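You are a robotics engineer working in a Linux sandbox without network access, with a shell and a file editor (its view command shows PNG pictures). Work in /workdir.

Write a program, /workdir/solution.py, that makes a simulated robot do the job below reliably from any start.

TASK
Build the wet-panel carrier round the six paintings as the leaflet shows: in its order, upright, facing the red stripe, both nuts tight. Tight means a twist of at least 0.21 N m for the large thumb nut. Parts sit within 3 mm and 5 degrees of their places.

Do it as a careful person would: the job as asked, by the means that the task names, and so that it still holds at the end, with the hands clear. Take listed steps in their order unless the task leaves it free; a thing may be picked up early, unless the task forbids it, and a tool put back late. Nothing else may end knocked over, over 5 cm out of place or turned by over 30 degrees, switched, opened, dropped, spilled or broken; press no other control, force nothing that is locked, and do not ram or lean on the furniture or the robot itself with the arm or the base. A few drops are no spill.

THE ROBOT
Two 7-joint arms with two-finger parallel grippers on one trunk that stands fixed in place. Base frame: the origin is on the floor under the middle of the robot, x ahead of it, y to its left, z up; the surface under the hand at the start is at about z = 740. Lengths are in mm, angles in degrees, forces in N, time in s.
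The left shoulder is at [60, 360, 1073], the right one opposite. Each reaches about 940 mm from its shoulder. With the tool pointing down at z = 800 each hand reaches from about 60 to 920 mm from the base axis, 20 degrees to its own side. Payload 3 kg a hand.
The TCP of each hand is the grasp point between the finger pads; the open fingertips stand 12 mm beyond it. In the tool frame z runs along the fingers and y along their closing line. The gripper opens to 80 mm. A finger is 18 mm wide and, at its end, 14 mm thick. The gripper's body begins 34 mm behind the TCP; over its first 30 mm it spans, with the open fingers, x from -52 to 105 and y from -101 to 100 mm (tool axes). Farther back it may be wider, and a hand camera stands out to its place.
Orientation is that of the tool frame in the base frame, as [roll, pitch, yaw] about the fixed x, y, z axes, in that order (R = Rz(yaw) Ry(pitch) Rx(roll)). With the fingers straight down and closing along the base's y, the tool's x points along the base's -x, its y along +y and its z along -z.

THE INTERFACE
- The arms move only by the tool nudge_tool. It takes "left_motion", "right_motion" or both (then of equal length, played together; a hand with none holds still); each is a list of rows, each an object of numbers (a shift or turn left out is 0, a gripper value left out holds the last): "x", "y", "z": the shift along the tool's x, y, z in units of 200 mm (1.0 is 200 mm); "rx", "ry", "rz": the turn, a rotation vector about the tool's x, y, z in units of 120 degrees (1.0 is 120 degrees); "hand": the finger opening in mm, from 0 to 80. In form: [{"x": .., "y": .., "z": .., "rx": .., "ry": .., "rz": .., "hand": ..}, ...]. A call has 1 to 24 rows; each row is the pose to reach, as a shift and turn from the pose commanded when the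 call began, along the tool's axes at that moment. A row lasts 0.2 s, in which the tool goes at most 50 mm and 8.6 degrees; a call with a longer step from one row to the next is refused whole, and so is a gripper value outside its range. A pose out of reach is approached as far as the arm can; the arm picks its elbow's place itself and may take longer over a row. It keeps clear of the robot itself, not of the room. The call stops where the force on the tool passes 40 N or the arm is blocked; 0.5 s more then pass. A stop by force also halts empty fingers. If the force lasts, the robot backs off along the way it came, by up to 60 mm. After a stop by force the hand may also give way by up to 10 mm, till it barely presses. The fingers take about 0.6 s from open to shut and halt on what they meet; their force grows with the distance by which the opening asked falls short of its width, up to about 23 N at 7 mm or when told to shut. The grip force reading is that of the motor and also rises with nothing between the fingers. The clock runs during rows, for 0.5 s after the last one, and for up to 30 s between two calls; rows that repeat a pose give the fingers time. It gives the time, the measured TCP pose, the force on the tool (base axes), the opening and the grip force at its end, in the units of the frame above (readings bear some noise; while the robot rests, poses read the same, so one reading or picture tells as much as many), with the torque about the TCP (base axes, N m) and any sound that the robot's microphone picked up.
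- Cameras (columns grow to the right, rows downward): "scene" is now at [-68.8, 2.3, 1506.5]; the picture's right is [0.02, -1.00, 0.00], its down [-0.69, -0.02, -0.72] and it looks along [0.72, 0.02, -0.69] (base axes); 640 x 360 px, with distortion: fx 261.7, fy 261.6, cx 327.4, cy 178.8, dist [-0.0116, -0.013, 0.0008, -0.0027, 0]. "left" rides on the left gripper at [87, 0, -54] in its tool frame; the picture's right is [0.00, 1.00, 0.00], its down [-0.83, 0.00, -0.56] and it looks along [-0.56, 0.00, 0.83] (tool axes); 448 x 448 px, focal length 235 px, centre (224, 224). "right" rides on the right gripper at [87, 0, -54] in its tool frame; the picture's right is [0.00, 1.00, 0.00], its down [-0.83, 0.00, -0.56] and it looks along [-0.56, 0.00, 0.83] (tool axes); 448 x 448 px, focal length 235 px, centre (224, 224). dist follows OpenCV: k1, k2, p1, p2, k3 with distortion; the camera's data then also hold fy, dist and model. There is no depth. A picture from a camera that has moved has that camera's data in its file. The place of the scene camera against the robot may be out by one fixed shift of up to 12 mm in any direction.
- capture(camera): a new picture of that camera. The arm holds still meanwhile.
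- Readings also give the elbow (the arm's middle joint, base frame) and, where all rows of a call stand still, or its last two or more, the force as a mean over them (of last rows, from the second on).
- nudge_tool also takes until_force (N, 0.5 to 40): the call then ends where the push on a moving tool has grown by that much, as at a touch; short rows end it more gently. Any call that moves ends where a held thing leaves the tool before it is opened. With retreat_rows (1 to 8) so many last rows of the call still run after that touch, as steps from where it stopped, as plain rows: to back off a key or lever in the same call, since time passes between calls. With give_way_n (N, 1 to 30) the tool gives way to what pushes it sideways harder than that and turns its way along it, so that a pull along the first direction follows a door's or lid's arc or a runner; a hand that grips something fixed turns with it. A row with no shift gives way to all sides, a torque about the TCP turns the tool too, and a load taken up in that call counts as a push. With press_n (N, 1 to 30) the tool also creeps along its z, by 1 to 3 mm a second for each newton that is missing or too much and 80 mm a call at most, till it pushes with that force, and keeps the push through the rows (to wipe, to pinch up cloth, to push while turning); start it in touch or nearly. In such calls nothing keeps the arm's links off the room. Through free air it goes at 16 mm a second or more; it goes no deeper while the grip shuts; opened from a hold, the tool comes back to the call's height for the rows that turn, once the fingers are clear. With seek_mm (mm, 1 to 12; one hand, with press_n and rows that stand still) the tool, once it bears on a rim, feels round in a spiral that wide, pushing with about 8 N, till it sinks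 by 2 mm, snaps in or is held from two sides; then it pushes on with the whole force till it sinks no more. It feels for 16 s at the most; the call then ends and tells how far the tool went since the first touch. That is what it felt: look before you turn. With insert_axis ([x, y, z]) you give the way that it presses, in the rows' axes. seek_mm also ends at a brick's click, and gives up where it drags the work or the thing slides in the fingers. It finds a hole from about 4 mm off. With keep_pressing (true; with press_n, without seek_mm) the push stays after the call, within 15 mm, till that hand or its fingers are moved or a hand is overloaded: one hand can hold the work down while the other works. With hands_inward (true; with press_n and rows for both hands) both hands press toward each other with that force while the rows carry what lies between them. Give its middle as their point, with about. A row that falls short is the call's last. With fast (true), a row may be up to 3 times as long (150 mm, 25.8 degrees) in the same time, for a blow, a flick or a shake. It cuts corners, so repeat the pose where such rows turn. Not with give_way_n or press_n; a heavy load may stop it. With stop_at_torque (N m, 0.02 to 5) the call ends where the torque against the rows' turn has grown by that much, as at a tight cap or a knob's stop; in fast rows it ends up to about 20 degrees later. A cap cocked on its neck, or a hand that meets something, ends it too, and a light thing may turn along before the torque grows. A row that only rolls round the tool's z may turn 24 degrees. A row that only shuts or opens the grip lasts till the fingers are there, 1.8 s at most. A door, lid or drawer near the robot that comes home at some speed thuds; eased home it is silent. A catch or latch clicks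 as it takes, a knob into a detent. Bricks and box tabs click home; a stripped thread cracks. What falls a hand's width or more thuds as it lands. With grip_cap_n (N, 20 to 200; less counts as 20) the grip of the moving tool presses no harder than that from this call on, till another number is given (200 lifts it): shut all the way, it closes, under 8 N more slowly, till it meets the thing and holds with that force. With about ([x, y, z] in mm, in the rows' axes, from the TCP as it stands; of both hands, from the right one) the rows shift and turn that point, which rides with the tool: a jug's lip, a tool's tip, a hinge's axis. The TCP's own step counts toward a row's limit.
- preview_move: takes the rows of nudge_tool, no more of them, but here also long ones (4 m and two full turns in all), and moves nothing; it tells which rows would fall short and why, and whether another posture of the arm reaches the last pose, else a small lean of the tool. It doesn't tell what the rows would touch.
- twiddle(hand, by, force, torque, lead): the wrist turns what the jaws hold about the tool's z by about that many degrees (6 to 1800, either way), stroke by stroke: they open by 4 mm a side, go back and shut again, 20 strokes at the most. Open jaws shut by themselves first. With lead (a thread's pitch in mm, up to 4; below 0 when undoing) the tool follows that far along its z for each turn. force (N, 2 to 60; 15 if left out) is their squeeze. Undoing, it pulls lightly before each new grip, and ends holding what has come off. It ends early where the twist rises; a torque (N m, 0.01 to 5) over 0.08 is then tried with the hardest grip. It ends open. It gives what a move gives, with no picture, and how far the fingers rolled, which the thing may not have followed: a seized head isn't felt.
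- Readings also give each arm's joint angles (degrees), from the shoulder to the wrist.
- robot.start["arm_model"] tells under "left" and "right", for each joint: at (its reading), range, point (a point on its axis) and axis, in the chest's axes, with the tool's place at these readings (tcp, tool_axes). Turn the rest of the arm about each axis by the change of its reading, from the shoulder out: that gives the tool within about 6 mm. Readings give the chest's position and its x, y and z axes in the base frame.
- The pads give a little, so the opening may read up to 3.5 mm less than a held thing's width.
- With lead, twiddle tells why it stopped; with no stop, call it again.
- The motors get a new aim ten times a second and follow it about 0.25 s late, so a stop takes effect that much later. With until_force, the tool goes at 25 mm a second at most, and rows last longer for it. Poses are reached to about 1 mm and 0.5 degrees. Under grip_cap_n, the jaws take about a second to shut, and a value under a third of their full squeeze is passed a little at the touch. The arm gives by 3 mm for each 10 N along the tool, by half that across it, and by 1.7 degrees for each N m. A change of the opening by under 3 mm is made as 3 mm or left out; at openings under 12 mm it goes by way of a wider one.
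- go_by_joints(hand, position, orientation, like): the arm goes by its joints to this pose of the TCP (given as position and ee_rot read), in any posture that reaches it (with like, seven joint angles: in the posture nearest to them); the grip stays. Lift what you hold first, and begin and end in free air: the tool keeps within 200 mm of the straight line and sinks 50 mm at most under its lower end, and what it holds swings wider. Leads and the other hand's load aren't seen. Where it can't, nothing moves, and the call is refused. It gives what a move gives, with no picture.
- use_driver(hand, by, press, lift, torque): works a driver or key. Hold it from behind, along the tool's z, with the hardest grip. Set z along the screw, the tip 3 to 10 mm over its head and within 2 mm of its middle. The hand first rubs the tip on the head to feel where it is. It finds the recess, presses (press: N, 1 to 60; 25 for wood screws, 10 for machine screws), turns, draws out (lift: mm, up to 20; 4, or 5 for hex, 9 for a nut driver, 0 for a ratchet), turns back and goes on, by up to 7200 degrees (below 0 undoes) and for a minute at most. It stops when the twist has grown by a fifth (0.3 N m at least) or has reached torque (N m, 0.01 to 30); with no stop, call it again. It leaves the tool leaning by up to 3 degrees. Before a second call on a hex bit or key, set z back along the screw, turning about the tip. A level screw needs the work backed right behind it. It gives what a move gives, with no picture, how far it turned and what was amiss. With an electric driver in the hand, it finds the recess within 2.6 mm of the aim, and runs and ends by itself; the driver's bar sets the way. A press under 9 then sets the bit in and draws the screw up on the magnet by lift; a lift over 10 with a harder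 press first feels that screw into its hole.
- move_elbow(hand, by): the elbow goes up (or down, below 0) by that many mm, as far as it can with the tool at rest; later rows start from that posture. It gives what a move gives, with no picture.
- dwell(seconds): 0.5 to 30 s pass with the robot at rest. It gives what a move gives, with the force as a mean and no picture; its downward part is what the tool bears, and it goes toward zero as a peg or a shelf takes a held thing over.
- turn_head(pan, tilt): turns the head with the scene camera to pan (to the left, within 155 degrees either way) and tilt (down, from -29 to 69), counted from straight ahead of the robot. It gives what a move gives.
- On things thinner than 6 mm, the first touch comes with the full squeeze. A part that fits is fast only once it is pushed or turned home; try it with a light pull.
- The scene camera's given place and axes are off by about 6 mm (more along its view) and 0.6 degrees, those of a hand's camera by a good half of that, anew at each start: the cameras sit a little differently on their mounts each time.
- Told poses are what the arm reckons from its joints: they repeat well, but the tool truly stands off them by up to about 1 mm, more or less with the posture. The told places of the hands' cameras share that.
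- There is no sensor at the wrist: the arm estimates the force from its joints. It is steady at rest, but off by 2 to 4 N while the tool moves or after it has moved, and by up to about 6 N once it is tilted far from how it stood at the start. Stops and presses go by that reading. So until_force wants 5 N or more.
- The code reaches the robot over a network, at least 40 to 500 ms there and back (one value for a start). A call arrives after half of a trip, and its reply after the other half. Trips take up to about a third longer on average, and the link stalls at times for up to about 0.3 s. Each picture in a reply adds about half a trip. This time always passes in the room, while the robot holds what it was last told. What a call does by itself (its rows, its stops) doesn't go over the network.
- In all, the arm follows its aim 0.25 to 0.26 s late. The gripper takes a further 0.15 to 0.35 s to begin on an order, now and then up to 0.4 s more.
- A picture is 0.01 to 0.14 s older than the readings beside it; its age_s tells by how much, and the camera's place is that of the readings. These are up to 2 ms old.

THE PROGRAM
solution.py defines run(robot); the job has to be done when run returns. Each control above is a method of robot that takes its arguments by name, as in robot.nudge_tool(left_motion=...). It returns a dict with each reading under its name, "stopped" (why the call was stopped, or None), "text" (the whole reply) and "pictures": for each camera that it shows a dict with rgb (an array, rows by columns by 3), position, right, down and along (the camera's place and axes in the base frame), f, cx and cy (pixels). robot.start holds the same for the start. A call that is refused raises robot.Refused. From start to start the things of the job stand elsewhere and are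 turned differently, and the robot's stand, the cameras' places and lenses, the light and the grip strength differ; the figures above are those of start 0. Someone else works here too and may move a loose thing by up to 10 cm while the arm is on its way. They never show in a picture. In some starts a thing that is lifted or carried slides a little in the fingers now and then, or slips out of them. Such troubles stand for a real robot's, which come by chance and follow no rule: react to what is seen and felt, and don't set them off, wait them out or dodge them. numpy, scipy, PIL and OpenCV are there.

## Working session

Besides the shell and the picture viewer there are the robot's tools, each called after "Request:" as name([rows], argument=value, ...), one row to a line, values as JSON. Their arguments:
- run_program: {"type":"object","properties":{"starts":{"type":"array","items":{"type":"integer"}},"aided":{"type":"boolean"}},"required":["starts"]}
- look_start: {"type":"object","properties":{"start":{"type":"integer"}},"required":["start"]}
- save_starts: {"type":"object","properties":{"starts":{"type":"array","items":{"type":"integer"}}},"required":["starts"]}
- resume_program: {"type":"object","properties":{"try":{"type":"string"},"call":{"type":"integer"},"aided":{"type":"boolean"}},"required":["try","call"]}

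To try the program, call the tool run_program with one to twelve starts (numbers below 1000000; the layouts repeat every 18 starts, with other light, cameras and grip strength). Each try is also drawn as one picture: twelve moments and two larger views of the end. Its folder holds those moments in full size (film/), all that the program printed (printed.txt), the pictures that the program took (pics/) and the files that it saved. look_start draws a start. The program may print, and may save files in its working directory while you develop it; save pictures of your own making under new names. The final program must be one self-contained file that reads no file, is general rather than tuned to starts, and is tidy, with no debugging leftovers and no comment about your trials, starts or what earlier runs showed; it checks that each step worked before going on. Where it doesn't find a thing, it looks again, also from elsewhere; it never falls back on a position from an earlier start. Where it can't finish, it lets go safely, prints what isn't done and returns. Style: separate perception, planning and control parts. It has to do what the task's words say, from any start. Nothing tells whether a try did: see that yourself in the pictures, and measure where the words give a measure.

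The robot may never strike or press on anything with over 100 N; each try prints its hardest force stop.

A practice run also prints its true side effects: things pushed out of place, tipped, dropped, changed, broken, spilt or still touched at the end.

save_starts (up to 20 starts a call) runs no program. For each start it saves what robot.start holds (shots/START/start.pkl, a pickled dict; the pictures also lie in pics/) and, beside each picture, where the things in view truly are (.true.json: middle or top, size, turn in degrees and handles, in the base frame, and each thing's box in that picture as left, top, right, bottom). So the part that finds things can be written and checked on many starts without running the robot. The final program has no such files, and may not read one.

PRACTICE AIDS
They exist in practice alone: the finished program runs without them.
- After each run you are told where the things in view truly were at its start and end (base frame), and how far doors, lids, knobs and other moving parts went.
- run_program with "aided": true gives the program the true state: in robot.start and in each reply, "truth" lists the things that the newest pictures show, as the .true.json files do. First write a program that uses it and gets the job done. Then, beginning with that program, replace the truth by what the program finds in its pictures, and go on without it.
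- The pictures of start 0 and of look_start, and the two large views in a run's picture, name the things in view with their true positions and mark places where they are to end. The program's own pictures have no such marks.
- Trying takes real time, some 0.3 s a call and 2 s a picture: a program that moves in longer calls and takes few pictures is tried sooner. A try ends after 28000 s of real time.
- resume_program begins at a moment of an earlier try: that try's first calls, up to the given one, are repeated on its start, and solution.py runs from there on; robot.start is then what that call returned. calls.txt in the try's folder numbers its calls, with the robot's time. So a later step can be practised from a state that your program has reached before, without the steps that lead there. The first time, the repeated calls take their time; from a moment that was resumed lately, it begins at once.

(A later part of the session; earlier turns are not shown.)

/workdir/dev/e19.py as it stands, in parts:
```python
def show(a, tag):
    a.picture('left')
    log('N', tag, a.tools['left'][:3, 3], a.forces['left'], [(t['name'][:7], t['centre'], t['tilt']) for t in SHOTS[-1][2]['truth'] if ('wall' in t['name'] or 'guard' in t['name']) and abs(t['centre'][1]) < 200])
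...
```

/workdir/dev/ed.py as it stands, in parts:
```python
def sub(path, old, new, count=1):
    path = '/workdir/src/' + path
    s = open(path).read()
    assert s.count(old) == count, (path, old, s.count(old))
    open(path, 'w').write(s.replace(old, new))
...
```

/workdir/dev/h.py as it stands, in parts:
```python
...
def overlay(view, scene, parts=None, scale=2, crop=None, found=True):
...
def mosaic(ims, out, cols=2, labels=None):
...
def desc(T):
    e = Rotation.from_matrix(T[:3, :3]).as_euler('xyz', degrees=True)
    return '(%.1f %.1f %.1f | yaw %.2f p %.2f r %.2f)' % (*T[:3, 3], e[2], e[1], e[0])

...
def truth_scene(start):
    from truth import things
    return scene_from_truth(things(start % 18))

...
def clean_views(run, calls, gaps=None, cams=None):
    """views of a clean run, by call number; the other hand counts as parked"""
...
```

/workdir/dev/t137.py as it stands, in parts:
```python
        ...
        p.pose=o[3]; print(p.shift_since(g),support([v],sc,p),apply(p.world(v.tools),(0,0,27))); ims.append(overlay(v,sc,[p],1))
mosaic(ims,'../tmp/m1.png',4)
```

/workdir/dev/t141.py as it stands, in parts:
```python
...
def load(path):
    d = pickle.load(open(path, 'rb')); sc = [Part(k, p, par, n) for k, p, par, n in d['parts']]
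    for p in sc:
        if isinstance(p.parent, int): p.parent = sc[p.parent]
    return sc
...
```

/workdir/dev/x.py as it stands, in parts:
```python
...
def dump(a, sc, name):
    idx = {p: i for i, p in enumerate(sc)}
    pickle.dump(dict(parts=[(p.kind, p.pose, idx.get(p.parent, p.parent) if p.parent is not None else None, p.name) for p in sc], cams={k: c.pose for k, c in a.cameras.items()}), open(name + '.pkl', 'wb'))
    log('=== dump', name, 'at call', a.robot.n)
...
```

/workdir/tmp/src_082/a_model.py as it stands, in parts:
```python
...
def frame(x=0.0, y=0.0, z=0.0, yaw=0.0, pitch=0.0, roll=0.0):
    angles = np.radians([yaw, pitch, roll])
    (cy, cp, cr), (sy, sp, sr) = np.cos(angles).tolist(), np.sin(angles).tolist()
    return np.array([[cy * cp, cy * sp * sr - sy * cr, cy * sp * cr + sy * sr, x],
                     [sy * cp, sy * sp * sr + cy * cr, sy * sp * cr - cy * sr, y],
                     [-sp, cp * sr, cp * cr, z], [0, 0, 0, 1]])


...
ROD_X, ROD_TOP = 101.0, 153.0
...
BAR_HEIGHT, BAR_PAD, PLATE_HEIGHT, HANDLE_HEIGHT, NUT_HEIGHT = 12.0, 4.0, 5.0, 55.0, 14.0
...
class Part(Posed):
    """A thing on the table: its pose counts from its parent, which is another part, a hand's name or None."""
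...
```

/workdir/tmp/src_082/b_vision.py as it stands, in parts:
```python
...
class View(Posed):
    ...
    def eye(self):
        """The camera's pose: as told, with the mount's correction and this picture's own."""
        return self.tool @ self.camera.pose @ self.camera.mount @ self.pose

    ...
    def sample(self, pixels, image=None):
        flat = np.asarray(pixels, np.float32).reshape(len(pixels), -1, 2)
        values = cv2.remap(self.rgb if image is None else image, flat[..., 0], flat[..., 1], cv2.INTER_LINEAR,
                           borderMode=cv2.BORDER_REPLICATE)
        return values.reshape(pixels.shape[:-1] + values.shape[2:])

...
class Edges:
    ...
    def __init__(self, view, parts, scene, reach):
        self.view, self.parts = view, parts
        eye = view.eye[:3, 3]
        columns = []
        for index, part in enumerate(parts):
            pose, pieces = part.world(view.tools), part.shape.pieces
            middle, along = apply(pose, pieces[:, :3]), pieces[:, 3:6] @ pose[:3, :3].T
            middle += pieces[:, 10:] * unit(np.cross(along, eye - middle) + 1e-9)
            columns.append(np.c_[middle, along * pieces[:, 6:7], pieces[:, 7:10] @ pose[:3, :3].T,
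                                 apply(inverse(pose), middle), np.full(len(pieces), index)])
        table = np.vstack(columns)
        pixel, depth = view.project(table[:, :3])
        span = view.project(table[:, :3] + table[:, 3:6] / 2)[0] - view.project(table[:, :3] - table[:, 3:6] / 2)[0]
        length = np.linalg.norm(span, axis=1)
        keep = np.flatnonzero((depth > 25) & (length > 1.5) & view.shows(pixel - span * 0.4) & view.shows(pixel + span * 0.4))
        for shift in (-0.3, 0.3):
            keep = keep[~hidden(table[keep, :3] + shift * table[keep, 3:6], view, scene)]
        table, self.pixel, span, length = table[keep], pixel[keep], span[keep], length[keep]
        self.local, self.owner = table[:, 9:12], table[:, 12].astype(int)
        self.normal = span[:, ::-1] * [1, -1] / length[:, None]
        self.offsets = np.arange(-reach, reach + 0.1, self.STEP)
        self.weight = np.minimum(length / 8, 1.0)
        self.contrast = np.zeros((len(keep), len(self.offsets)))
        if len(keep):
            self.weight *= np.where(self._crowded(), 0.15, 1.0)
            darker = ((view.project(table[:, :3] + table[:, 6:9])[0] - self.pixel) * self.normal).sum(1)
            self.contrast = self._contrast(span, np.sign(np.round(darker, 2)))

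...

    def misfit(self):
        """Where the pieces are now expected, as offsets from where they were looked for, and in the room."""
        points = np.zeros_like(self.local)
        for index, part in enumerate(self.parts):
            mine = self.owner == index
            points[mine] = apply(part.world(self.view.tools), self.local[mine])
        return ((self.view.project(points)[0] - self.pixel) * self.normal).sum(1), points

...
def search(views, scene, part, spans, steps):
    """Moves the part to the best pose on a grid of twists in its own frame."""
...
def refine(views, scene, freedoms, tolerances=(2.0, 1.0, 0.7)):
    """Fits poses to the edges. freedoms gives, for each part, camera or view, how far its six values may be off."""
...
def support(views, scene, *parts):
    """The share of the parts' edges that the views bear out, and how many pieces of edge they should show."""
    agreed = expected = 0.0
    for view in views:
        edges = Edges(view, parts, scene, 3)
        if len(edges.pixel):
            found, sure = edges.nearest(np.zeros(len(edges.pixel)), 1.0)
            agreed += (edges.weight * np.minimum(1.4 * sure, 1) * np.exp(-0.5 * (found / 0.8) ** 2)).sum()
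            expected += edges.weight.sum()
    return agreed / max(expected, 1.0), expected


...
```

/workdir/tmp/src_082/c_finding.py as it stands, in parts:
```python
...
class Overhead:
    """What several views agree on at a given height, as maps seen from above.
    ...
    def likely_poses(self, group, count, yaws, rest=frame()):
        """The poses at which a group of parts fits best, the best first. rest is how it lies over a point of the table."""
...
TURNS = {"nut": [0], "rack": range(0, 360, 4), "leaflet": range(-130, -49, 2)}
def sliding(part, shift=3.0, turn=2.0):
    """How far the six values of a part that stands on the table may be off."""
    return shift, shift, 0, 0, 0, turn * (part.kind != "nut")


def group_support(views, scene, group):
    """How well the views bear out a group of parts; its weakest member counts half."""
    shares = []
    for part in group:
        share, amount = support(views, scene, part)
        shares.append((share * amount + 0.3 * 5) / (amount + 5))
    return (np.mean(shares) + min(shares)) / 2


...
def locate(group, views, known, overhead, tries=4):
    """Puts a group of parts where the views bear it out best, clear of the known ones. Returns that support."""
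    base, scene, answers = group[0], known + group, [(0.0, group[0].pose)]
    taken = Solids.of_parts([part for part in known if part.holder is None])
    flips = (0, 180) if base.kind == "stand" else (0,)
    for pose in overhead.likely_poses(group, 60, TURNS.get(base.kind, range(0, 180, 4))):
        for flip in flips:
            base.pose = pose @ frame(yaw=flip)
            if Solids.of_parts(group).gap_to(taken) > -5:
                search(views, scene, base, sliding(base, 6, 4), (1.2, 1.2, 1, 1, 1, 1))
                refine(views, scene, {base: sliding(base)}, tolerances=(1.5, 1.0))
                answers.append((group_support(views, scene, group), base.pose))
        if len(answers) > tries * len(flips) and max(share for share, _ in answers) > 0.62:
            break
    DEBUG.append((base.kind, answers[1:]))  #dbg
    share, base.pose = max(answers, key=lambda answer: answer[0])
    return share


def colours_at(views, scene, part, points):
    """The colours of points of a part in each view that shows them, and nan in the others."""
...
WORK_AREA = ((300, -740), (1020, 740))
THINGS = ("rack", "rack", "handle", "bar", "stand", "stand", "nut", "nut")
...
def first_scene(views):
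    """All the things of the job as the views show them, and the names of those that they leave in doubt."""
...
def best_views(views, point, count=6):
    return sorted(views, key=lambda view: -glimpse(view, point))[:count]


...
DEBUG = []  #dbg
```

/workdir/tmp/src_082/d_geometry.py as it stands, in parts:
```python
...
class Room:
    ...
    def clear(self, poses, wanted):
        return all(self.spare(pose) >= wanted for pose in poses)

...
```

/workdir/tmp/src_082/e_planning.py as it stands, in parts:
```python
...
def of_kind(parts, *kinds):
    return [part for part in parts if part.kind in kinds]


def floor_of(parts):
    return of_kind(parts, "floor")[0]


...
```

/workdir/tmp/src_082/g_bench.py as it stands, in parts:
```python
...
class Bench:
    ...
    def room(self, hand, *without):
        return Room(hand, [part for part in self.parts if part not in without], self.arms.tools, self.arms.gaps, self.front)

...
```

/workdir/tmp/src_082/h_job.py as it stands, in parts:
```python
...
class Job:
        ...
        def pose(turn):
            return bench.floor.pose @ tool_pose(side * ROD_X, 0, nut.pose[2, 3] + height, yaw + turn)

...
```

```bash
cd /workdir/dev; cat > t180.py <<'E'
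from h import *
V,cams=clean_views('082_start261',12)
parts,doubts=first_scene(V)
print(doubts)
for p in parts:
    if p.parent is None: print(p.kind,desc(p.pose),np.round(support(V,parts,p),2))
for d in DEBUG:
    if d[0]=='bar':
        for s,P in d[1]: print('  cand',round(s,2),desc(P))
bar=of_kind(parts,'bar')[0] if of_kind(parts,'bar') else Part('bar',np.eye(4))
pickle.dump(([(p.kind,p.pose,parts.index(p.parent) if p.parent else None,p.name) for p in parts],{k:c.pose for k,c in cams.items()}),open('../tmp/s261.pkl','wb'))
wrong=bar.pose
ims=[overlay(v,parts,[bar],scale=1) for v in best_views(V,wrong[:3,3],3)]
bar.pose=frame(491,-45,740,111)
search(V,parts,bar,sliding(bar,3,2),(0.5,0.5,1,1,1,0.5)); refine(V,parts,{bar:sliding(bar)})
print('true',desc(bar.pose),support(V,parts,bar),[np.round(support([v],parts,bar),2) for v in V])
known=[p for p in parts if p is not bar]
L=Overhead(V,WORK_AREA,known).likely_poses([bar],60,range(0,180,4))
print([ (i,desc(P)) for i,P in enumerate(L) if np.hypot(P[0,3]-491,P[1,3]+45)<60])
ims+=[overlay(v,parts,[bar],scale=1) for v in best_views(V,bar.pose[:3,3],3)]
mosaic(ims,'../tmp/m1.png',3)
E
OMP_NUM_THREADS=1 python t180.py
```

```text
[]
floor (663.1 31.1 740.0 | yaw -91.31 p 0.00 r 0.00) [  0.76 980.28]
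rack (607.4 293.6 740.0 | yaw -102.23 p 0.00 r 0.00) [  0.7  397.14]
rack (642.6 -271.0 740.0 | yaw -77.05 p 0.00 r 0.00) [  0.64 377.65]
handle (454.2 239.9 740.0 | yaw 92.45 p 0.00 r 0.00) [  0.78 218.66]
bar (802.1 -712.9 740.0 | yaw -0.23 p 0.00 r 0.00) [ 0.6  42.11]
stand (564.8 448.7 740.0 | yaw -97.10 p 0.00 r 0.00) [ 0.75 79.71]
stand (575.2 -429.4 740.0 | yaw 72.12 p 0.00 r 0.00) [ 0.74 89.53]
nut (478.8 -205.0 740.0 | yaw 0.00 p 0.00 r 0.00) [ 0.88 30.58]
nut (777.4 -386.3 740.0 | yaw 0.00 p 0.00 r 0.00) [ 0.86 23.43]
leaflet (983.9 91.4 740.0 | yaw -103.16 p 0.00 r 0.00) [  0.75 629.75]
  cand 0.43 (675.8 -674.6 740.0 | yaw -0.21 p 0.00 r 0.00)
  cand 0.42 (734.2 -674.7 740.0 | yaw -0.00 p 0.00 r 0.00)
  cand 0.39 (787.2 -674.5 740.0 | yaw 0.22 p 0.00 r 0.00)
  cand 0.31 (538.5 -673.5 740.0 | yaw -0.52 p 0.00 r 0.00)
  cand 0.35 (581.2 -673.7 740.0 | yaw -0.64 p 0.00 r 0.00)
  cand 0.35 (503.2 -672.9 740.0 | yaw -0.14 p 0.00 r 0.00)
  cand 0.42 (747.6 673.9 740.0 | yaw 0.10 p 0.00 r 0.00)
  cand 0.44 (719.6 673.1 740.0 | yaw 0.74 p 0.00 r 0.00)
  cand 0.47 (812.4 674.0 740.0 | yaw 0.04 p 0.00 r 0.00)
  cand 0.51 (906.1 674.4 740.0 | yaw 0.59 p 0.00 r 0.00)
  cand 0.47 (859.4 674.2 740.0 | yaw 0.33 p 0.00 r 0.00)
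  cand 0.34 (598.8 -673.8 740.0 | yaw -0.67 p 0.00 r 0.00)
  cand 0.49 (818.5 673.9 740.0 | yaw 0.19 p 0.00 r 0.00)
  cand 0.48 (842.6 674.2 740.0 | yaw 0.15 p 0.00 r 0.00)
  cand 0.43 (789.4 673.9 740.0 | yaw 0.13 p 0.00 r 0.00)
  cand 0.38 (492.0 -45.4 740.0 | yaw 111.04 p 0.00 r 0.00)
  cand 0.31 (582.9 672.9 740.0 | yaw -0.41 p 0.00 r 0.00)
  cand 0.36 (662.1 673.1 740.0 | yaw -0.28 p 0.00 r 0.00)
  cand 0.52 (926.4 674.7 740.0 | yaw 0.65 p 0.00 r 0.00)
  cand 0.41 (686.7 673.4 740.0 | yaw 0.55 p 0.00 r 0.00)
  cand 0.31 (553.1 673.0 740.0 | yaw -0.29 p 0.00 r 0.00)
  cand 0.33 (615.2 672.7 740.0 | yaw -0.42 p 0.00 r 0.00)
  cand 0.34 (636.0 672.7 740.0 | yaw -0.37 p 0.00 r 0.00)
  cand 0.35 (515.7 673.3 740.0 | yaw 0.03 p 0.00 r 0.00)
  cand 0.5 (957.4 674.7 740.0 | yaw 0.32 p 0.00 r 0.00)
  cand 0.33 (725.2 -625.2 740.0 | yaw 0.01 p 0.00 r 0.00)
  cand 0.31 (489.1 673.0 740.0 | yaw 0.27 p 0.00 r 0.00)
  cand 0.31 (876.5 -625.1 740.0 | yaw 0.05 p 0.00 r 0.00)
  cand 0.37 (926.3 -673.2 740.0 | yaw 0.08 p 0.00 r 0.00)
  cand 0.33 (656.7 -625.2 740.0 | yaw -0.06 p 0.00 r 0.00)
  cand 0.36 (581.2 -624.8 740.0 | yaw -0.30 p 0.00 r 0.00)
  cand 0.27 (816.5 -625.2 740.0 | yaw 0.05 p 0.00 r 0.00)
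  cand 0.23 (464.9 -671.8 740.0 | yaw 1.02 p 0.00 r 0.00)
  cand 0.31 (894.5 -625.1 740.0 | yaw 0.03 p 0.00 r 0.00)
  cand 0.44 (376.1 242.1 740.0 | yaw 90.07 p 0.00 r 0.00)
  cand 0.55 (792.6 -712.9 740.0 | yaw -0.15 p 0.00 r 0.00)
  cand 0.28 (862.1 -625.1 740.0 | yaw 0.04 p 0.00 r 0.00)
  cand 0.28 (842.8 -625.2 740.0 | yaw 0.05 p 0.00 r 0.00)
  cand 0.29 (762.9 -625.2 740.0 | yaw 0.04 p 0.00 r 0.00)
  cand 0.56 (802.2 -712.9 740.0 | yaw -0.19 p 0.00 r 0.00)
  cand 0.43 (675.8 -674.6 740.0 | yaw 179.79 p 0.00 r 0.00)
  cand 0.35 (516.2 -624.7 740.0 | yaw -0.09 p 0.00 r 0.00)
  cand 0.34 (549.2 -624.8 740.0 | yaw -0.24 p 0.00 r 0.00)
  cand 0.46 (376.2 180.8 740.0 | yaw 90.11 p 0.00 r 0.00)
  cand 0.34 (633.0 -625.1 740.0 | yaw -0.14 p 0.00 r 0.00)
  cand 0.53 (966.5 675.0 740.0 | yaw 0.46 p 0.00 r 0.00)
  cand 0.39 (502.5 -707.2 740.0 | yaw -3.73 p 0.00 r 0.00)
  cand 0.3 (777.7 -625.2 740.0 | yaw 0.04 p 0.00 r 0.00)
  cand 0.31 (700.1 -625.2 740.0 | yaw -0.02 p 0.00 r 0.00)
  cand 0.27 (444.1 -672.8 740.0 | yaw -0.20 p 0.00 r 0.00)
  cand 0.52 (758.0 -712.8 740.0 | yaw 0.00 p 0.00 r 0.00)
  cand 0.44 (376.2 211.9 740.0 | yaw 90.11 p 0.00 r 0.00)
  cand 0.43 (376.2 279.5 740.0 | yaw 90.04 p 0.00 r 0.00)
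  cand 0.45 (906.7 5.9 740.0 | yaw 72.07 p 0.00 r 0.00)
  cand 0.32 (540.0 -707.9 740.0 | yaw -3.45 p 0.00 r 0.00)
  cand 0.27 (778.9 626.2 740.0 | yaw 0.01 p 0.00 r 0.00)
  cand 0.25 (813.9 626.2 740.0 | yaw 0.03 p 0.00 r 0.00)
  cand 0.54 (698.7 -712.8 740.0 | yaw 0.14 p 0.00 r 0.00)
  cand 0.21 (863.6 626.3 740.0 | yaw 0.05 p 0.00 r 0.00)
  cand 0.51 (905.6 29.6 740.0 | yaw 77.27 p 0.00 r 0.00)
true (492.1 -45.3 740.0 | yaw 111.05 p 0.00 r 0.00) (np.float64(0.38082685858453075), np.float64(232.56175588835396)) [array([0., 0.]), array([ 0.27, 14.24]), array([ 0.33, 12.91]), array([ 0.57, 35.28]), array([ 0.19, 22.83]), array([0.74, 3.16]), array([ 0.54, 14.48]), array([ 0.31, 24.73]), array([ 0.32, 19.37]), array([ 0.31, 30.96]), array([ 0.41, 33.56]), array([ 0.41, 21.03])]
[(16, '(492.0 -44.0 740.0 | yaw 112.00 p 0.00 r 0.00)')]
```

View /workdir/tmp/m1.png

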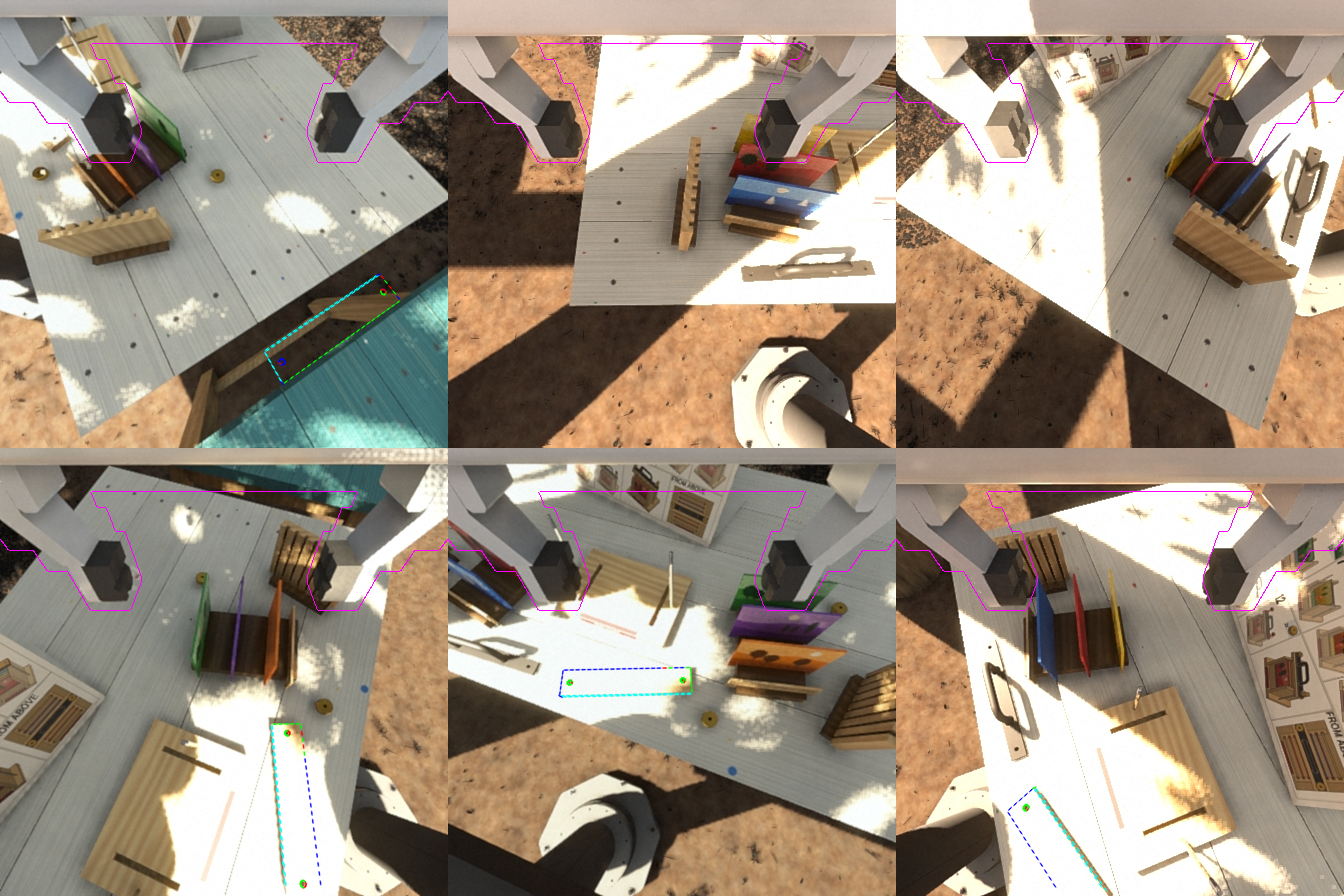

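```bash
cd /workdir/dev; cat > t181.py <<'E'
import glob, numpy as np, cv2, os, re, pickle
best={}
for r in sorted(glob.glob('/workdir/runs/0[4-8]*_start*')):
    s=int(r.split('start')[1])
    if s in best or not os.path.exists(r+'/calls.txt'): continue
    L=open(r+'/calls.txt').read().splitlines()
    caps=[l for l in L[:75] if 'capture' in l]
    F=sorted(f for f in glob.glob(r+'/pics/*.png') if not f.split('/')[-1].startswith('000'))
    F.sort(key=lambda f:int(f.split('/')[-1].split('_')[0]))
    if len(caps)<12 or len(F)<12: continue
    c=np.mean([(cv2.imread(f)[:330].min(2)>245).mean() for f in F[:12]])
    best[s]=(r.split('/')[-1],round(float(c),3))
pickle.dump(best,open('../tmp/surveys.pkl','wb'))
print(len(best)); print(sorted(best.values(),key=lambda a:-a[1])[:45])
E
python t181.py; cat truth.py | head -30
```

```text
162
[('056_start156', 0.206), ('059_start173', 0.153), ('055_start155', 0.134), ('082_start261', 0.129), ('070_start209', 0.127), ('063_start197', 0.126), ('064_start205', 0.122), ('070_start220', 0.119), ('072_start239', 0.117), ('072_start235', 0.115), ('046_start121', 0.114), ('053_start126', 0.112), ('060_start183', 0.111), ('071_start223', 0.108), ('055_start151', 0.099), ('071_start228', 0.097), ('072_start234', 0.097), ('054_start141', 0.096), ('063_start193', 0.092), ('071_start224', 0.09), ('060_start178', 0.088), ('046_start117', 0.086), ('045_start114', 0.085), ('045_start115', 0.085), ('054_start148', 0.083), ('058_start169', 0.083), ('045_start110', 0.082), ('056_start160', 0.082), ('078_start250', 0.079), ('054_start139', 0.078), ('082_start268', 0.078), ('071_start227', 0.077), ('056_start158', 0.075), ('070_start217', 0.075), ('073_start244', 0.073), ('045_start113', 0.071), ('053_start136', 0.067), ('045_start120', 0.065), ('060_start180',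 0.065), ('072_start233', 0.065), ('053_start127', 0.062), ('055_start152', 0.062), ('044_start9', 0.061), ('060_start186', 0.06), ('056_start157', 0.057)]
import json,pickle
def things(i):
    seen={}
    for c in ['scene','left','right']:
        d=json.load(open(f'/workdir/shots/{i}/pics/000_{c}.true.json'))
        for t in d['things']:
            seen[(t['name'],tuple(t['centre']))]=t
    return list(seen.values())
```

```bash
cd /workdir/dev; mkdir -p ../tmp/sv; cat > t182.py <<'E'
from h import *
import time
S=sorted(pickle.load(open('../tmp/surveys.pkl','rb')).values(),key=lambda a:-a[1])
S=S[:44]+S[44::6]
k=int(sys.argv[1])
for run,c in S[k::2]:
    try:
        t=time.time()
        V,cams=clean_views(run,12); DEBUG.clear()
        parts,doubts=first_scene(V)
        pickle.dump(dict(parts=[(p.kind,p.pose,parts.index(p.parent) if p.parent else None,p.name) for p in parts],cams={k:(c.pose,c.slack) for k,c in cams.items()},debug=list(DEBUG),doubts=doubts),open(f'../tmp/sv/{run}.pkl','wb'))
        print(run,c,doubts,' '.join('%s %.2f'%(d[0][:4],max([a[0] for a in d[1]] or [0])) for d in DEBUG if d[0] in THINGS+('floor',)),round(time.time()-t),flush=True)
    except Exception as e: print(run,'ERR',repr(e),flush=True)
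E
(OMP_NUM_THREADS=1 python t182.py 0 > ../tmp/sv0.txt 2>&1 &) ; OMP_NUM_THREADS=1 timeout 570 python t182.py 1 > ../tmp/sv1.txt 2>&1; cat ../tmp/sv0.txt ../tmp/sv1.txt
```

```text
056_start156 0.206 [] floo 0.93 rack 0.83 rack 0.78 hand 0.85 bar 0.88 stan 0.86 stan 0.76 nut 0.80 nut 0.72 45
055_start155 0.134 [] floo 0.84 rack 0.74 rack 0.72 hand 0.88 bar 0.82 stan 0.78 stan 0.71 nut 0.77 nut 0.74 54
070_start209 0.127 [] floo 0.76 rack 0.74 rack 0.73 hand 0.87 bar 0.78 stan 0.79 stan 0.68 nut 0.78 nut 0.75 48
064_start205 0.122 [] floo 0.84 rack 0.74 rack 0.72 hand 0.85 bar 0.84 stan 0.78 stan 0.72 nut 0.76 nut 0.73 47
072_start239 0.117 [] floo 0.87 rack 0.74 rack 0.62 hand 0.84 bar 0.65 stan 0.86 stan 0.64 nut 0.76 nut 0.71 61
046_start121 0.114 [] floo 0.90 rack 0.68 rack 0.67 hand 0.73 bar 0.77 stan 0.72 stan 0.67 nut 0.70 nut 0.70 54
060_start183 0.111 [] floo 0.89 rack 0.77 rack 0.71 hand 0.81 bar 0.64 stan 0.73 stan 0.72 nut 0.78 nut 0.64 68
055_start151 0.099 [] floo 0.77 rack 0.80 rack 0.76 hand 0.80 bar 0.77 stan 0.85 stan 0.83 nut 0.84 nut 0.78 47
072_start234 0.097 [] floo 0.80 rack 0.69 rack 0.63 hand 0.72 bar 0.81 stan 0.80 stan 0.70 nut 0.77 nut 0.77 44
063_start193 0.092 [] floo 0.79 rack 0.70 rack 0.65 hand 0.82 bar 0.86 stan 0.70 stan 0.68 nut 0.70 nut 0.65 57
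059_start173 0.153 [] floo 0.79 rack 0.67 rack 0.66 hand 0.83 bar 0.85 stan 0.78 stan 0.75 nut 0.74 nut 0.70 56
082_start261 0.129 [] floo 0.70 rack 0.72 rack 0.72 hand 0.77 bar 0.56 stan 0.77 stan 0.75 nut 0.80 nut 0.76 54
063_start197 0.126 [] floo 0.79 rack 0.80 rack 0.76 hand 0.83 bar 0.86 stan 0.87 stan 0.81 nut 0.77 nut 0.74 48
070_start220 0.119 [] floo 0.66 rack 0.70 rack 0.60 hand 0.83 bar 0.85 stan 0.77 stan 0.69 nut 0.72 nut 0.69 70
072_start235 0.115 [] floo 0.84 rack 0.77 rack 0.71 hand 0.79 bar 0.85 stan 0.81 stan 0.76 nut 0.76 nut 0.71 61
053_start126 0.112 [] floo 0.86 rack 0.71 rack 0.72 hand 0.85 bar 0.88 stan 0.86 stan 0.86 nut 0.82 nut 0.78 52
071_start223 0.108 [] floo 0.85 rack 0.75 rack 0.72 hand 0.84 bar 0.89 stan 0.81 stan 0.77 nut 0.81 nut 0.76 52
071_start228 0.097 [] floo 0.86 rack 0.78 rack 0.64 hand 0.80 bar 0.87 stan 0.81 stan 0.69 nut 0.66 nut 0.65 60
054_start141 0.096 [] floo 0.84 rack 0.67 rack 0.63 hand 0.73 bar 0.82 stan 0.71 stan 0.67 nut 0.71 nut 0.71 43
071_start224 0.09 [] floo 0.85 rack 0.79 rack 0.77 hand 0.81 bar 0.80 stan 0.82 stan 0.77 nut 0.80 nut 0.78 49
```

```bash
cd /workdir/dev; cat >> h.py <<'E'

def cached_survey(run):
    d = pickle.load(open(f'/workdir/tmp/sv/{run}.pkl', 'rb'))
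    V, cams = clean_views(run, 12)
    for k, (p, s) in d['cams'].items(): cams[k].pose, cams[k].slack = p, s
    sc = [Part(k, p, par, n) for k, p, par, n in d['parts']]
    for p in sc:
        if isinstance(p.parent, int): p.parent = sc[p.parent]
    return V, sc, d
E
cat > t183.py <<'E'
from h import *
def holes(V,sc,p,z):
    out=[]
    for side in (-1,1):
        ring=[(side*ROD_X+9*np.cos(a),9*np.sin(a),z) for a in np.arange(6)*np.pi/3]
        L=colours_at(V,sc,p,[(side*ROD_X,0,z)]+ring).sum(2)+30
        c=1-L[:,0]/np.median(L[:,1:],1)
        c2=1-L[:,0]/np.min(L[:,1:],1)
        out.append((np.round(np.nanmean(c),2),np.round(np.nanmean(c2),2),int(np.isfinite(c).sum())))
    return out
import warnings; warnings.simplefilter('ignore')
for f in sorted(glob.glob('../tmp/sv/*.pkl')):
    run=os.path.basename(f)[:-4]; s=int(run.split('start')[1])
    V,sc,d=cached_survey(run)
    bar=of_kind(sc,'bar')[0]; T=[p for p in truth_scene(s) if p.kind=='bar'][0].pose
    ok=np.linalg.norm((T-bar.pose)[:2,3])<5
    if not ok: print('   false',holes(V,sc,bar,BAR_HEIGHT)); bar.pose=frame(492.1,-45.3,740,111.05)
    print(run,ok,[tuple(map(float,h)) for h in holes(V,sc,bar,BAR_HEIGHT)],'handle',[tuple(map(float,h)) for h in holes(V,sc,of_kind(sc,'handle')[0],PLATE_HEIGHT)])
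    F=[]
    for dd in d['debug']:
        if dd[0]=='bar':
            for sh,P in dd[1]:
                if np.linalg.norm((T-P)[:2,3])>8:
                    bar.pose=P; h=holes(V,sc,bar,BAR_HEIGHT); F.append((round(float(np.nanmin([h[0][1],h[1][1]])),2),round(float(np.nanmax([h[0][1],h[1][1]])),2)))
    print('      false (min,max):',sorted([x for x in F if np.isfinite(x[0])],reverse=True)[:4])
E
OMP_NUM_THREADS=1 python t183.py; grep -n "BAR_PAD\b.*=\|BAR_HEIGHT.*=" ../src/a_model.py
```

```text
046_start121 True [(0.7300000190734863, 0.6899999976158142, 5.0), (0.5400000214576721, 0.5299999713897705, 6.0)] handle [(0.47999998927116394, 0.4699999988079071, 6.0), (0.5799999833106995, 0.5699999928474426, 4.0)]
      false (min,max): [(-0.04, 0.01), (-0.14, -0.06), (-0.18, -0.01)]
053_start126 True [(0.7200000286102295, 0.7099999785423279, 8.0), (0.75, 0.7099999785423279, 7.0)] handle [(0.3100000023841858, 0.2800000011920929, 8.0), (0.5199999809265137, 0.5, 4.0)]
      false (min,max): [(-0.0, 0.06), (-0.24, -0.23), (-0.9, -0.14)]
054_start141 True [(0.6100000143051147, 0.5899999737739563, 5.0), (0.6499999761581421, 0.5799999833106995, 5.0)] handle [(0.4000000059604645, 0.38999998569488525, 4.0), (0.4300000071525574, 0.41999998688697815, 2.0)]
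      false (min,max): [(-0.03, 0.0), (-0.05, -0.02), (-0.27, -0.0)]
055_start151 True [(0.7099999785423279, 0.699999988079071, 6.0), (0.6800000071525574, 0.6700000166893005, 7.0)] handle [(0.6600000262260437, 0.6499999761581421, 6.0), (0.7099999785423279, 0.699999988079071, 5.0)]
      false (min,max): [(-0.04, -0.02), (-0.05, -0.01), (-0.85, -0.05)]
055_start155 True [(0.7400000095367432, 0.7200000286102295, 6.0), (0.7699999809265137, 0.7400000095367432, 6.0)] handle [(0.28999999165534973, 0.27000001072883606, 5.0), (0.14000000059604645, 0.11999999731779099, 2.0)]
      false (min,max): [(-0.09, -0.05), (-0.21, -0.03), (-0.32, -0.11)]
056_start156 True [(0.7699999809265137, 0.7400000095367432, 6.0), (0.7900000214576721, 0.7699999809265137, 6.0)] handle [(-0.14000000059604645, -0.18000000715255737, 6.0), (0.23000000417232513, 0.20999999344348907, 4.0)]
      false (min,max): [(-0.04, 0.0), (-0.13, -0.01), (-0.28, -0.02)]
059_start173 True [(0.7900000214576721, 0.6100000143051147, 7.0), (0.7300000190734863, 0.699999988079071, 7.0)] handle [(0.7300000190734863, 0.7200000286102295, 5.0), (0.6100000143051147, 0.6000000238418579, 2.0)]
      false (min,max): [(-0.02, -0.0), (-0.21, -0.13), (-0.71, -0.01)]
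060_start178 True [(0.7300000190734863, 0.7200000286102295, 6.0), (0.6600000262260437, 0.6299999952316284, 5.0)] handle [(0.6700000166893005, 0.6600000262260437, 4.0), (0.41999998688697815, 0.3700000047683716, 4.0)]
      false (min,max): [(-0.01, -0.01), (-0.14, -0.01), (-0.23, 0.28)]
060_start183 True [(0.699999988079071, 0.6399999856948853, 4.0), (0.7799999713897705, 0.75, 5.0)] handle [(0.18000000715255737, 0.15000000596046448, 6.0), (0.05000000074505806, -0.019999999552965164, 4.0)]
      false (min,max): [(-0.11, -0.11), (-0.16, 0.02), (-1.05, -0.07)]
063_start193 True [(0.7900000214576721, 0.7699999809265137, 5.0), (0.800000011920929, 0.7699999809265137, 6.0)] handle [(0.36000001430511475, 0.3400000035762787, 6.0), (-0.05000000074505806, -0.07000000029802322, 4.0)]
      false (min,max): [(-0.0, 0.05), (-0.16, -0.04), (-0.31, -0.03)]
063_start197 True [(0.7599999904632568, 0.75, 6.0), (0.7900000214576721, 0.75, 6.0)] handle [(0.10000000149011612, 0.029999999329447746, 6.0), (0.7599999904632568, 0.75, 4.0)]
      false (min,max): [(-0.07, -0.04), (-0.3, -0.04), (-0.82, -0.01)]
064_start205 True [(0.7099999785423279, 0.6100000143051147, 6.0), (0.699999988079071, 0.6299999952316284, 7.0)] handle [(0.25, 0.23000000417232513, 6.0), (0.27000001072883606, 0.05000000074505806, 5.0)]
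      false (min,max): [(-0.14, -0.08), (-0.16, -0.01), (-0.49, 0.0)]
070_start209 True [(0.699999988079071, 0.6899999976158142, 6.0), (0.6600000262260437, 0.6499999761581421, 6.0)] handle [(0.7200000286102295, 0.7099999785423279, 5.0), (0.7200000286102295, 0.699999988079071, 2.0)]
      false (min,max): [(-0.0, 0.01), (-0.02, -0.02), (-0.04, -0.02)]
070_start220 True [(0.699999988079071, 0.6700000166893005, 6.0), (0.6000000238418579, 0.5600000023841858, 8.0)] handle [(-0.10999999940395355, -0.14000000059604645, 6.0), (0.05999999865889549, 0.03999999910593033, 4.0)]
      false (min,max): [(-0.18, -0.01), (-0.24, -0.19), (-0.27, -0.04)]
071_start223 True [(0.7900000214576721, 0.7699999809265137, 6.0), (0.7599999904632568, 0.7300000190734863, 8.0)] handle [(0.3100000023841858, 0.28999999165534973, 6.0), (0.5899999737739563, 0.5799999833106995, 5.0)]
      false (min,max): [(-0.08, -0.01), (-0.23, -0.0), (-0.23, -0.13)]
071_start224 True [(0.75, 0.75, 7.0), (0.8299999833106995, 0.800000011920929, 7.0)] handle [(0.11999999731779099, -0.10000000149011612, 6.0), (0.1599999964237213, 0.05999999865889549, 2.0)]
      false (min,max): [(-0.39, -0.2), (-0.42, -0.13), (-0.71, -0.19)]
071_start228 True [(0.6499999761581421, 0.6200000047683716, 6.0), (0.7699999809265137, 0.7400000095367432, 7.0)] handle [(0.5, 0.49000000953674316, 6.0), (0.5299999713897705, 0.46000000834465027, 4.0)]
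      false (min,max): [(-0.08, -0.03), (-0.28, -0.01), (-0.56, 0.01)]
072_start234 True [(0.6499999761581421, 0.2199999988079071, 8.0), (0.7099999785423279, 0.6499999761581421, 7.0)] handle [(0.30000001192092896, 0.2800000011920929, 8.0), (0.5600000023841858, 0.550000011920929, 5.0)]
      false (min,max): [(-0.09, -0.03), (-0.3, -0.1), (-0.34, -0.03)]
072_start235 True [(0.75, 0.7300000190734863, 6.0), (0.7699999809265137, 0.75, 6.0)] handle [(0.5699999928474426, 0.25, 6.0), (0.5799999833106995, 0.5699999928474426, 2.0)]
      false (min,max): [(-0.0, 0.05), (-0.02, 0.08), (-0.05, -0.0)]
072_start239 True [(0.5199999809265137, 0.4699999988079071, 6.0), (0.699999988079071, 0.6700000166893005, 5.0)] handle [(-0.07000000029802322, -0.10000000149011612, 6.0), (0.33000001311302185, 0.30000001192092896, 7.0)]
      false (min,max): [(-0.03, 0.66), (-0.22, 0.67), (-0.36, -0.01)]
   false [(np.float32(0.05), np.float32(-0.06), 1), (np.float32(0.38), np.float32(-0.01), 2)]
082_start261 False [(0.5600000023841858, 0.5199999809265137, 7.0), (0.41999998688697815, 0.41999998688697815, 6.0)] handle [(0.41999998688697815, 0.4099999964237213, 6.0), (0.5, 0.49000000953674316, 5.0)]
      false (min,max): [(-0.03, 0.01), (-0.03, -0.0), (-0.04, -0.01), (-0.05, -0.02)]
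163:BAR_HEIGHT, BAR_PAD, PLATE_HEIGHT, HANDLE_HEIGHT, NUT_HEIGHT = 12.0, 4.0, 5.0, 55.0, 14.0
```

```bash
cd /workdir/dev; pkill -f t182.py; python - <<'E'
from ed import *
sub('b_vision.py','''    def misfit(self):
        """Where the pieces''','''    def bleached(self):
        """Pieces of pale wood that lie in plain white glare, where no edge can show."""
        across = self.pixel[:, None] + np.linspace(-1.5, 1.5, 4)[:, None] * self.normal[:, None]
        pale = np.array([part.kind in ("bar", "floor") for part in self.parts])[self.owner]
        return pale & ~self.shaded & (self.view.sample(across).min((1, 2)) > 240)

    def misfit(self):
        """Where the pieces''')
sub('b_vision.py','''        self.local, self.owner = table[:, 9:12], table[:, 12].astype(int)
''','''        self.local, self.owner, self.shaded = table[:, 9:12], table[:, 12].astype(int), table[:, 6:9].any(1)
''')
sub('b_vision.py','''            agreed += (edges.weight * np.minimum(1.4 * sure, 1) * np.exp(-0.5 * (found / 0.8) ** 2)).sum()
            expected += edges.weight.sum()
''','''            weight = edges.weight * np.where(edges.bleached(), 0.25, 1.0)
            agreed += (weight * np.minimum(1.4 * sure, 1) * np.exp(-0.5 * (found / 0.8) ** 2)).sum()
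            expected += weight.sum()
''')
sub('c_finding.py','''def group_support(views, scene, group):
    """How well the views bear out a group of parts; its weakest member counts half."""
    shares = []
''','''def hole_share(views, scene, bar):
    """How plainly the bar's holes show as dark spots. That tells it from the other straight things in the room."""
    ring = [(0, 0)] + [(9 * np.cos(angle), 9 * np.sin(angle)) for angle in np.radians(range(0, 360, 60))]
    points = [(side * ROD_X + x, y, BAR_HEIGHT) for side in (-1, 1) for x, y in ring]
    light = colours_at(views, scene, bar, points).sum(2).reshape(-1, len(ring)) + 30
    plainness = np.clip(3 * (1 - light[:, 0] / light[:, 1:].min(1)), 0, 1)
    return np.nansum(plainness) / (np.isfinite(plainness).sum() + 0.5)


def group_support(views, scene, group):
    """How well the views bear out a group of parts; its weakest feature counts half."""
    shares = [hole_share(views, scene, part) for part in group if part.kind == "bar"]
''')
sub('c_finding.py','overhead.likely_poses(group, 60, TURNS','overhead.likely_poses(group, 120, TURNS')
E
cat > t184.py <<'E'
from h import *
for f in sorted(glob.glob('../tmp/sv/*.pkl'))[int(sys.argv[1])::2]:
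    run=os.path.basename(f)[:-4]; s=int(run.split('start')[1])
    V,sc,d=cached_survey(run)
    bar=of_kind(sc,'bar')[0]; T=[p for p in truth_scene(s) if p.kind=='bar'][0].pose
    known=[p for p in sc if p.kind in('floor','rack','guard','painting','handle')]
    DEBUG.clear(); sh=locate([bar],V,known,Overhead(V,WORK_AREA,known))
    A=DEBUG[-1][1]
    print(run,'%.2f'%sh,'err %.1f'%np.linalg.norm((T-bar.pose)[:2,3]),'edge %.2f holes %.2f'%(support(V,sc,bar)[0],hole_share(V,sc,bar)),'n',len(A),'false %.2f'%max([a for a,P in A if np.linalg.norm((T-P)[:2,3])>8] or [0]),'floor %.2f'%support(V,sc,floor_of(sc))[0],flush=True)
E
(OMP_NUM_THREADS=1 python t184.py 0 > ../tmp/a0.txt 2>&1 &) ; OMP_NUM_THREADS=1 python t184.py 1 > ../tmp/a1.txt 2>&1; sleep 8; cat ../tmp/a0.txt ../tmp/a1.txt
```

```text
045_start114 0.84 err 1.1 edge 0.81 holes 0.96 n 4 false 0.14 floor 0.90
053_start126 0.90 err 1.0 edge 0.89 holes 0.97 n 4 false 0.27 floor 0.86
055_start151 0.84 err 1.7 edge 0.81 holes 0.96 n 4 false 0.16 floor 0.85
056_start156 0.91 err 0.1 edge 0.90 holes 0.96 n 4 false 0.17 floor 0.93
060_start178 0.87 err 1.5 edge 0.86 holes 0.92 n 4 false 0.22 floor 0.85
063_start193 0.90 err 0.6 edge 0.91 holes 0.96 n 4 false 0.28 floor 0.80
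064_start205 0.86 err 0.8 edge 0.85 holes 0.93 n 4 false 0.17 floor 0.91
070_start220 0.88 err 1.4 edge 0.87 holes 0.96 n 4 false 0.14 floor 0.78
071_start224 0.87 err 0.4 edge 0.85 holes 0.97 n 4 false 0.19 floor 0.93
072_start234 0.74 err 1.8 edge 0.84 holes 0.71 n 4 false 0.19 floor 0.79
072_start239 0.82 err 0.6 edge 0.78 holes 0.95 n 4 false 0.44 floor 0.86
046_start121 0.85 err 1.0 edge 0.84 holes 0.94 n 4 false 0.18 floor 0.91
054_start141 0.86 err 1.0 edge 0.84 holes 0.95 n 4 false 0.39 floor 0.84
055_start155 0.86 err 0.6 edge 0.84 holes 0.96 n 4 false 0.18 floor 0.91
059_start173 0.88 err 1.6 edge 0.87 holes 0.97 n 4 false 0.16 floor 0.86
060_start183 0.79 err 1.2 edge 0.75 holes 0.95 n 4 false 0.19 floor 0.90
063_start197 0.89 err 0.3 edge 0.87 holes 0.96 n 4 false 0.17 floor 0.86
070_start209 0.85 err 0.4 edge 0.82 holes 0.96 n 4 false 0.18 floor 0.84
071_start223 0.91 err 1.5 edge 0.90 holes 0.97 n 4 false 0.23 floor 0.91
071_start228 0.89 err 1.0 edge 0.88 holes 0.96 n 4 false 0.18 floor 0.86
072_start235 0.88 err 1.2 edge 0.87 holes 0.96 n 4 false 0.31 floor 0.84
082_start261 0.66 err 0.3 edge 0.58 holes 0.92 n 17 false 0.25 floor 0.80
```

Request:
save_starts(starts=[2000,2001,2002,2003,2004,2005,2006,2007,2008,2009,2010,2011,2012,2013,2014,2015,2016,2017,2018,2019])

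```text
shots/2000: start.pkl, pics/000_scene.true.json, pics/000_right.true.json, pics/000_left.true.json
shots/2001: start.pkl, pics/000_scene.true.json, pics/000_right.true.json, pics/000_left.true.json
shots/2002: start.pkl, pics/000_scene.true.json, pics/000_right.true.json, pics/000_left.true.json
shots/2003: start.pkl, pics/000_scene.true.json, pics/000_right.true.json, pics/000_left.true.json
shots/2004: start.pkl, pics/000_scene.true.json, pics/000_right.true.json, pics/000_left.true.json
shots/2005: start.pkl, pics/000_scene.true.json, pics/000_right.true.json, pics/000_left.true.json
shots/2006: start.pkl, pics/000_scene.true.json, pics/000_right.true.json, pics/000_left.true.json
shots/2007: start.pkl, pics/000_scene.true.json, pics/000_right.true.json, pics/000_left.true.json
shots/2008: start.pkl, pics/000_scene.true.json, pics/000_right.true.json, pics/000_left.true.json
shots/2009: start.pkl, pics/000_scene.true.json, pics/000_right.true.json, pics/000_left.true.json
shots/2010: start.pkl, pics/000_scene.true.json, pics/000_right.true.json, pics/000_left.true.json
shots/2011: start.pkl, pics/000_scene.true.json, pics/000_right.true.json, pics/000_left.true.json
shots/2012: start.pkl, pics/000_scene.true.json, pics/000_right.true.json, pics/000_left.true.json
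shots/2013: start.pkl, pics/000_scene.true.json, pics/000_right.true.json, pics/000_left.true.json
shots/2014: start.pkl, pics/000_scene.true.json, pics/000_right.true.json, pics/000_left.true.json
shots/2015: start.pkl, pics/000_scene.true.json, pics/000_right.true.json, pics/000_left.true.json
shots/2016: start.pkl, pics/000_scene.true.json, pics/000_right.true.json, pics/000_left.true.json
shots/2017: start.pkl, pics/000_scene.true.json, pics/000_right.true.json, pics/000_left.true.json
shots/2018: start.pkl, pics/000_scene.true.json, pics/000_right.true.json, pics/000_left.true.json
shots/2019: start.pkl, pics/000_scene.true.json, pics/000_right.true.json, pics/000_left.true.json
```

Request:
save_starts(starts=[2020,2021,2022,2023,2024,2025,2026,2027,2028,2029,2030,2031,2032,2033,2034,2035,2036,2037,2038,2039])

```text
shots/2020: start.pkl, pics/000_scene.true.json, pics/000_right.true.json, pics/000_left.true.json
shots/2021: start.pkl, pics/000_scene.true.json, pics/000_right.true.json, pics/000_left.true.json
shots/2022: start.pkl, pics/000_scene.true.json, pics/000_right.true.json, pics/000_left.true.json
shots/2023: start.pkl, pics/000_scene.true.json, pics/000_right.true.json, pics/000_left.true.json
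shots/2024: start.pkl, pics/000_scene.true.json, pics/000_right.true.json, pics/000_left.true.json
shots/2025: start.pkl, pics/000_scene.true.json, pics/000_right.true.json, pics/000_left.true.json
shots/2026: start.pkl, pics/000_scene.true.json, pics/000_right.true.json, pics/000_left.true.json
shots/2027: start.pkl, pics/000_scene.true.json, pics/000_right.true.json, pics/000_left.true.json
shots/2028: start.pkl, pics/000_scene.true.json, pics/000_right.true.json, pics/000_left.true.json
shots/2029: start.pkl, pics/000_scene.true.json, pics/000_right.true.json, pics/000_left.true.json
shots/2030: start.pkl, pics/000_scene.true.json, pics/000_right.true.json, pics/000_left.true.json
shots/2031: start.pkl, pics/000_scene.true.json, pics/000_right.true.json, pics/000_left.true.json
shots/2032: start.pkl, pics/000_scene.true.json, pics/000_right.true.json, pics/000_left.true.json
shots/2033: start.pkl, pics/000_scene.true.json, pics/000_right.true.json, pics/000_left.true.json
shots/2034: start.pkl, pics/000_scene.true.json, pics/000_right.true.json, pics/000_left.true.json
shots/2035: start.pkl, pics/000_scene.true.json, pics/000_right.true.json, pics/000_left.true.json
shots/2036: start.pkl, pics/000_scene.true.json, pics/000_right.true.json, pics/000_left.true.json
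shots/2037: start.pkl, pics/000_scene.true.json, pics/000_right.true.json, pics/000_left.true.json
shots/2038: start.pkl, pics/000_scene.true.json, pics/000_right.true.json, pics/000_left.true.json
shots/2039: start.pkl, pics/000_scene.true.json, pics/000_right.true.json, pics/000_left.true.json
```

Request:
save_starts(starts=[2040,2041,2042,2043,2044,2045,2046,2047,2048,2049,2050,2051,2052,2053,2054,2055,2056,2057,2058,2059])

```text
shots/2040: start.pkl, pics/000_scene.true.json, pics/000_right.true.json, pics/000_left.true.json
shots/2041: start.pkl, pics/000_scene.true.json, pics/000_right.true.json, pics/000_left.true.json
shots/2042: start.pkl, pics/000_scene.true.json, pics/000_right.true.json, pics/000_left.true.json
shots/2043: start.pkl, pics/000_scene.true.json, pics/000_right.true.json, pics/000_left.true.json
shots/2044: start.pkl, pics/000_scene.true.json, pics/000_right.true.json, pics/000_left.true.json
shots/2045: start.pkl, pics/000_scene.true.json, pics/000_right.true.json, pics/000_left.true.json
shots/2046: start.pkl, pics/000_scene.true.json, pics/000_right.true.json, pics/000_left.true.json
shots/2047: start.pkl, pics/000_scene.true.json, pics/000_right.true.json, pics/000_left.true.json
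shots/2048: start.pkl, pics/000_scene.true.json, pics/000_right.true.json, pics/000_left.true.json
shots/2049: start.pkl, pics/000_scene.true.json, pics/000_right.true.json, pics/000_left.true.json
shots/2050: start.pkl, pics/000_scene.true.json, pics/000_right.true.json, pics/000_left.true.json
shots/2051: start.pkl, pics/000_scene.true.json, pics/000_right.true.json, pics/000_left.true.json
shots/2052: start.pkl, pics/000_scene.true.json, pics/000_right.true.json, pics/000_left.true.json
shots/2053: start.pkl, pics/000_scene.true.json, pics/000_right.true.json, pics/000_left.true.json
shots/2054: start.pkl, pics/000_scene.true.json, pics/000_right.true.json, pics/000_left.true.json
shots/2055: start.pkl, pics/000_scene.true.json, pics/000_right.true.json, pics/000_left.true.json
shots/2056: start.pkl, pics/000_scene.true.json, pics/000_right.true.json, pics/000_left.true.json
shots/2057: start.pkl, pics/000_scene.true.json, pics/000_right.true.json, pics/000_left.true.json
shots/2058: start.pkl, pics/000_scene.true.json, pics/000_right.true.json, pics/000_left.true.json
shots/2059: start.pkl, pics/000_scene.true.json, pics/000_right.true.json, pics/000_left.true.json
```

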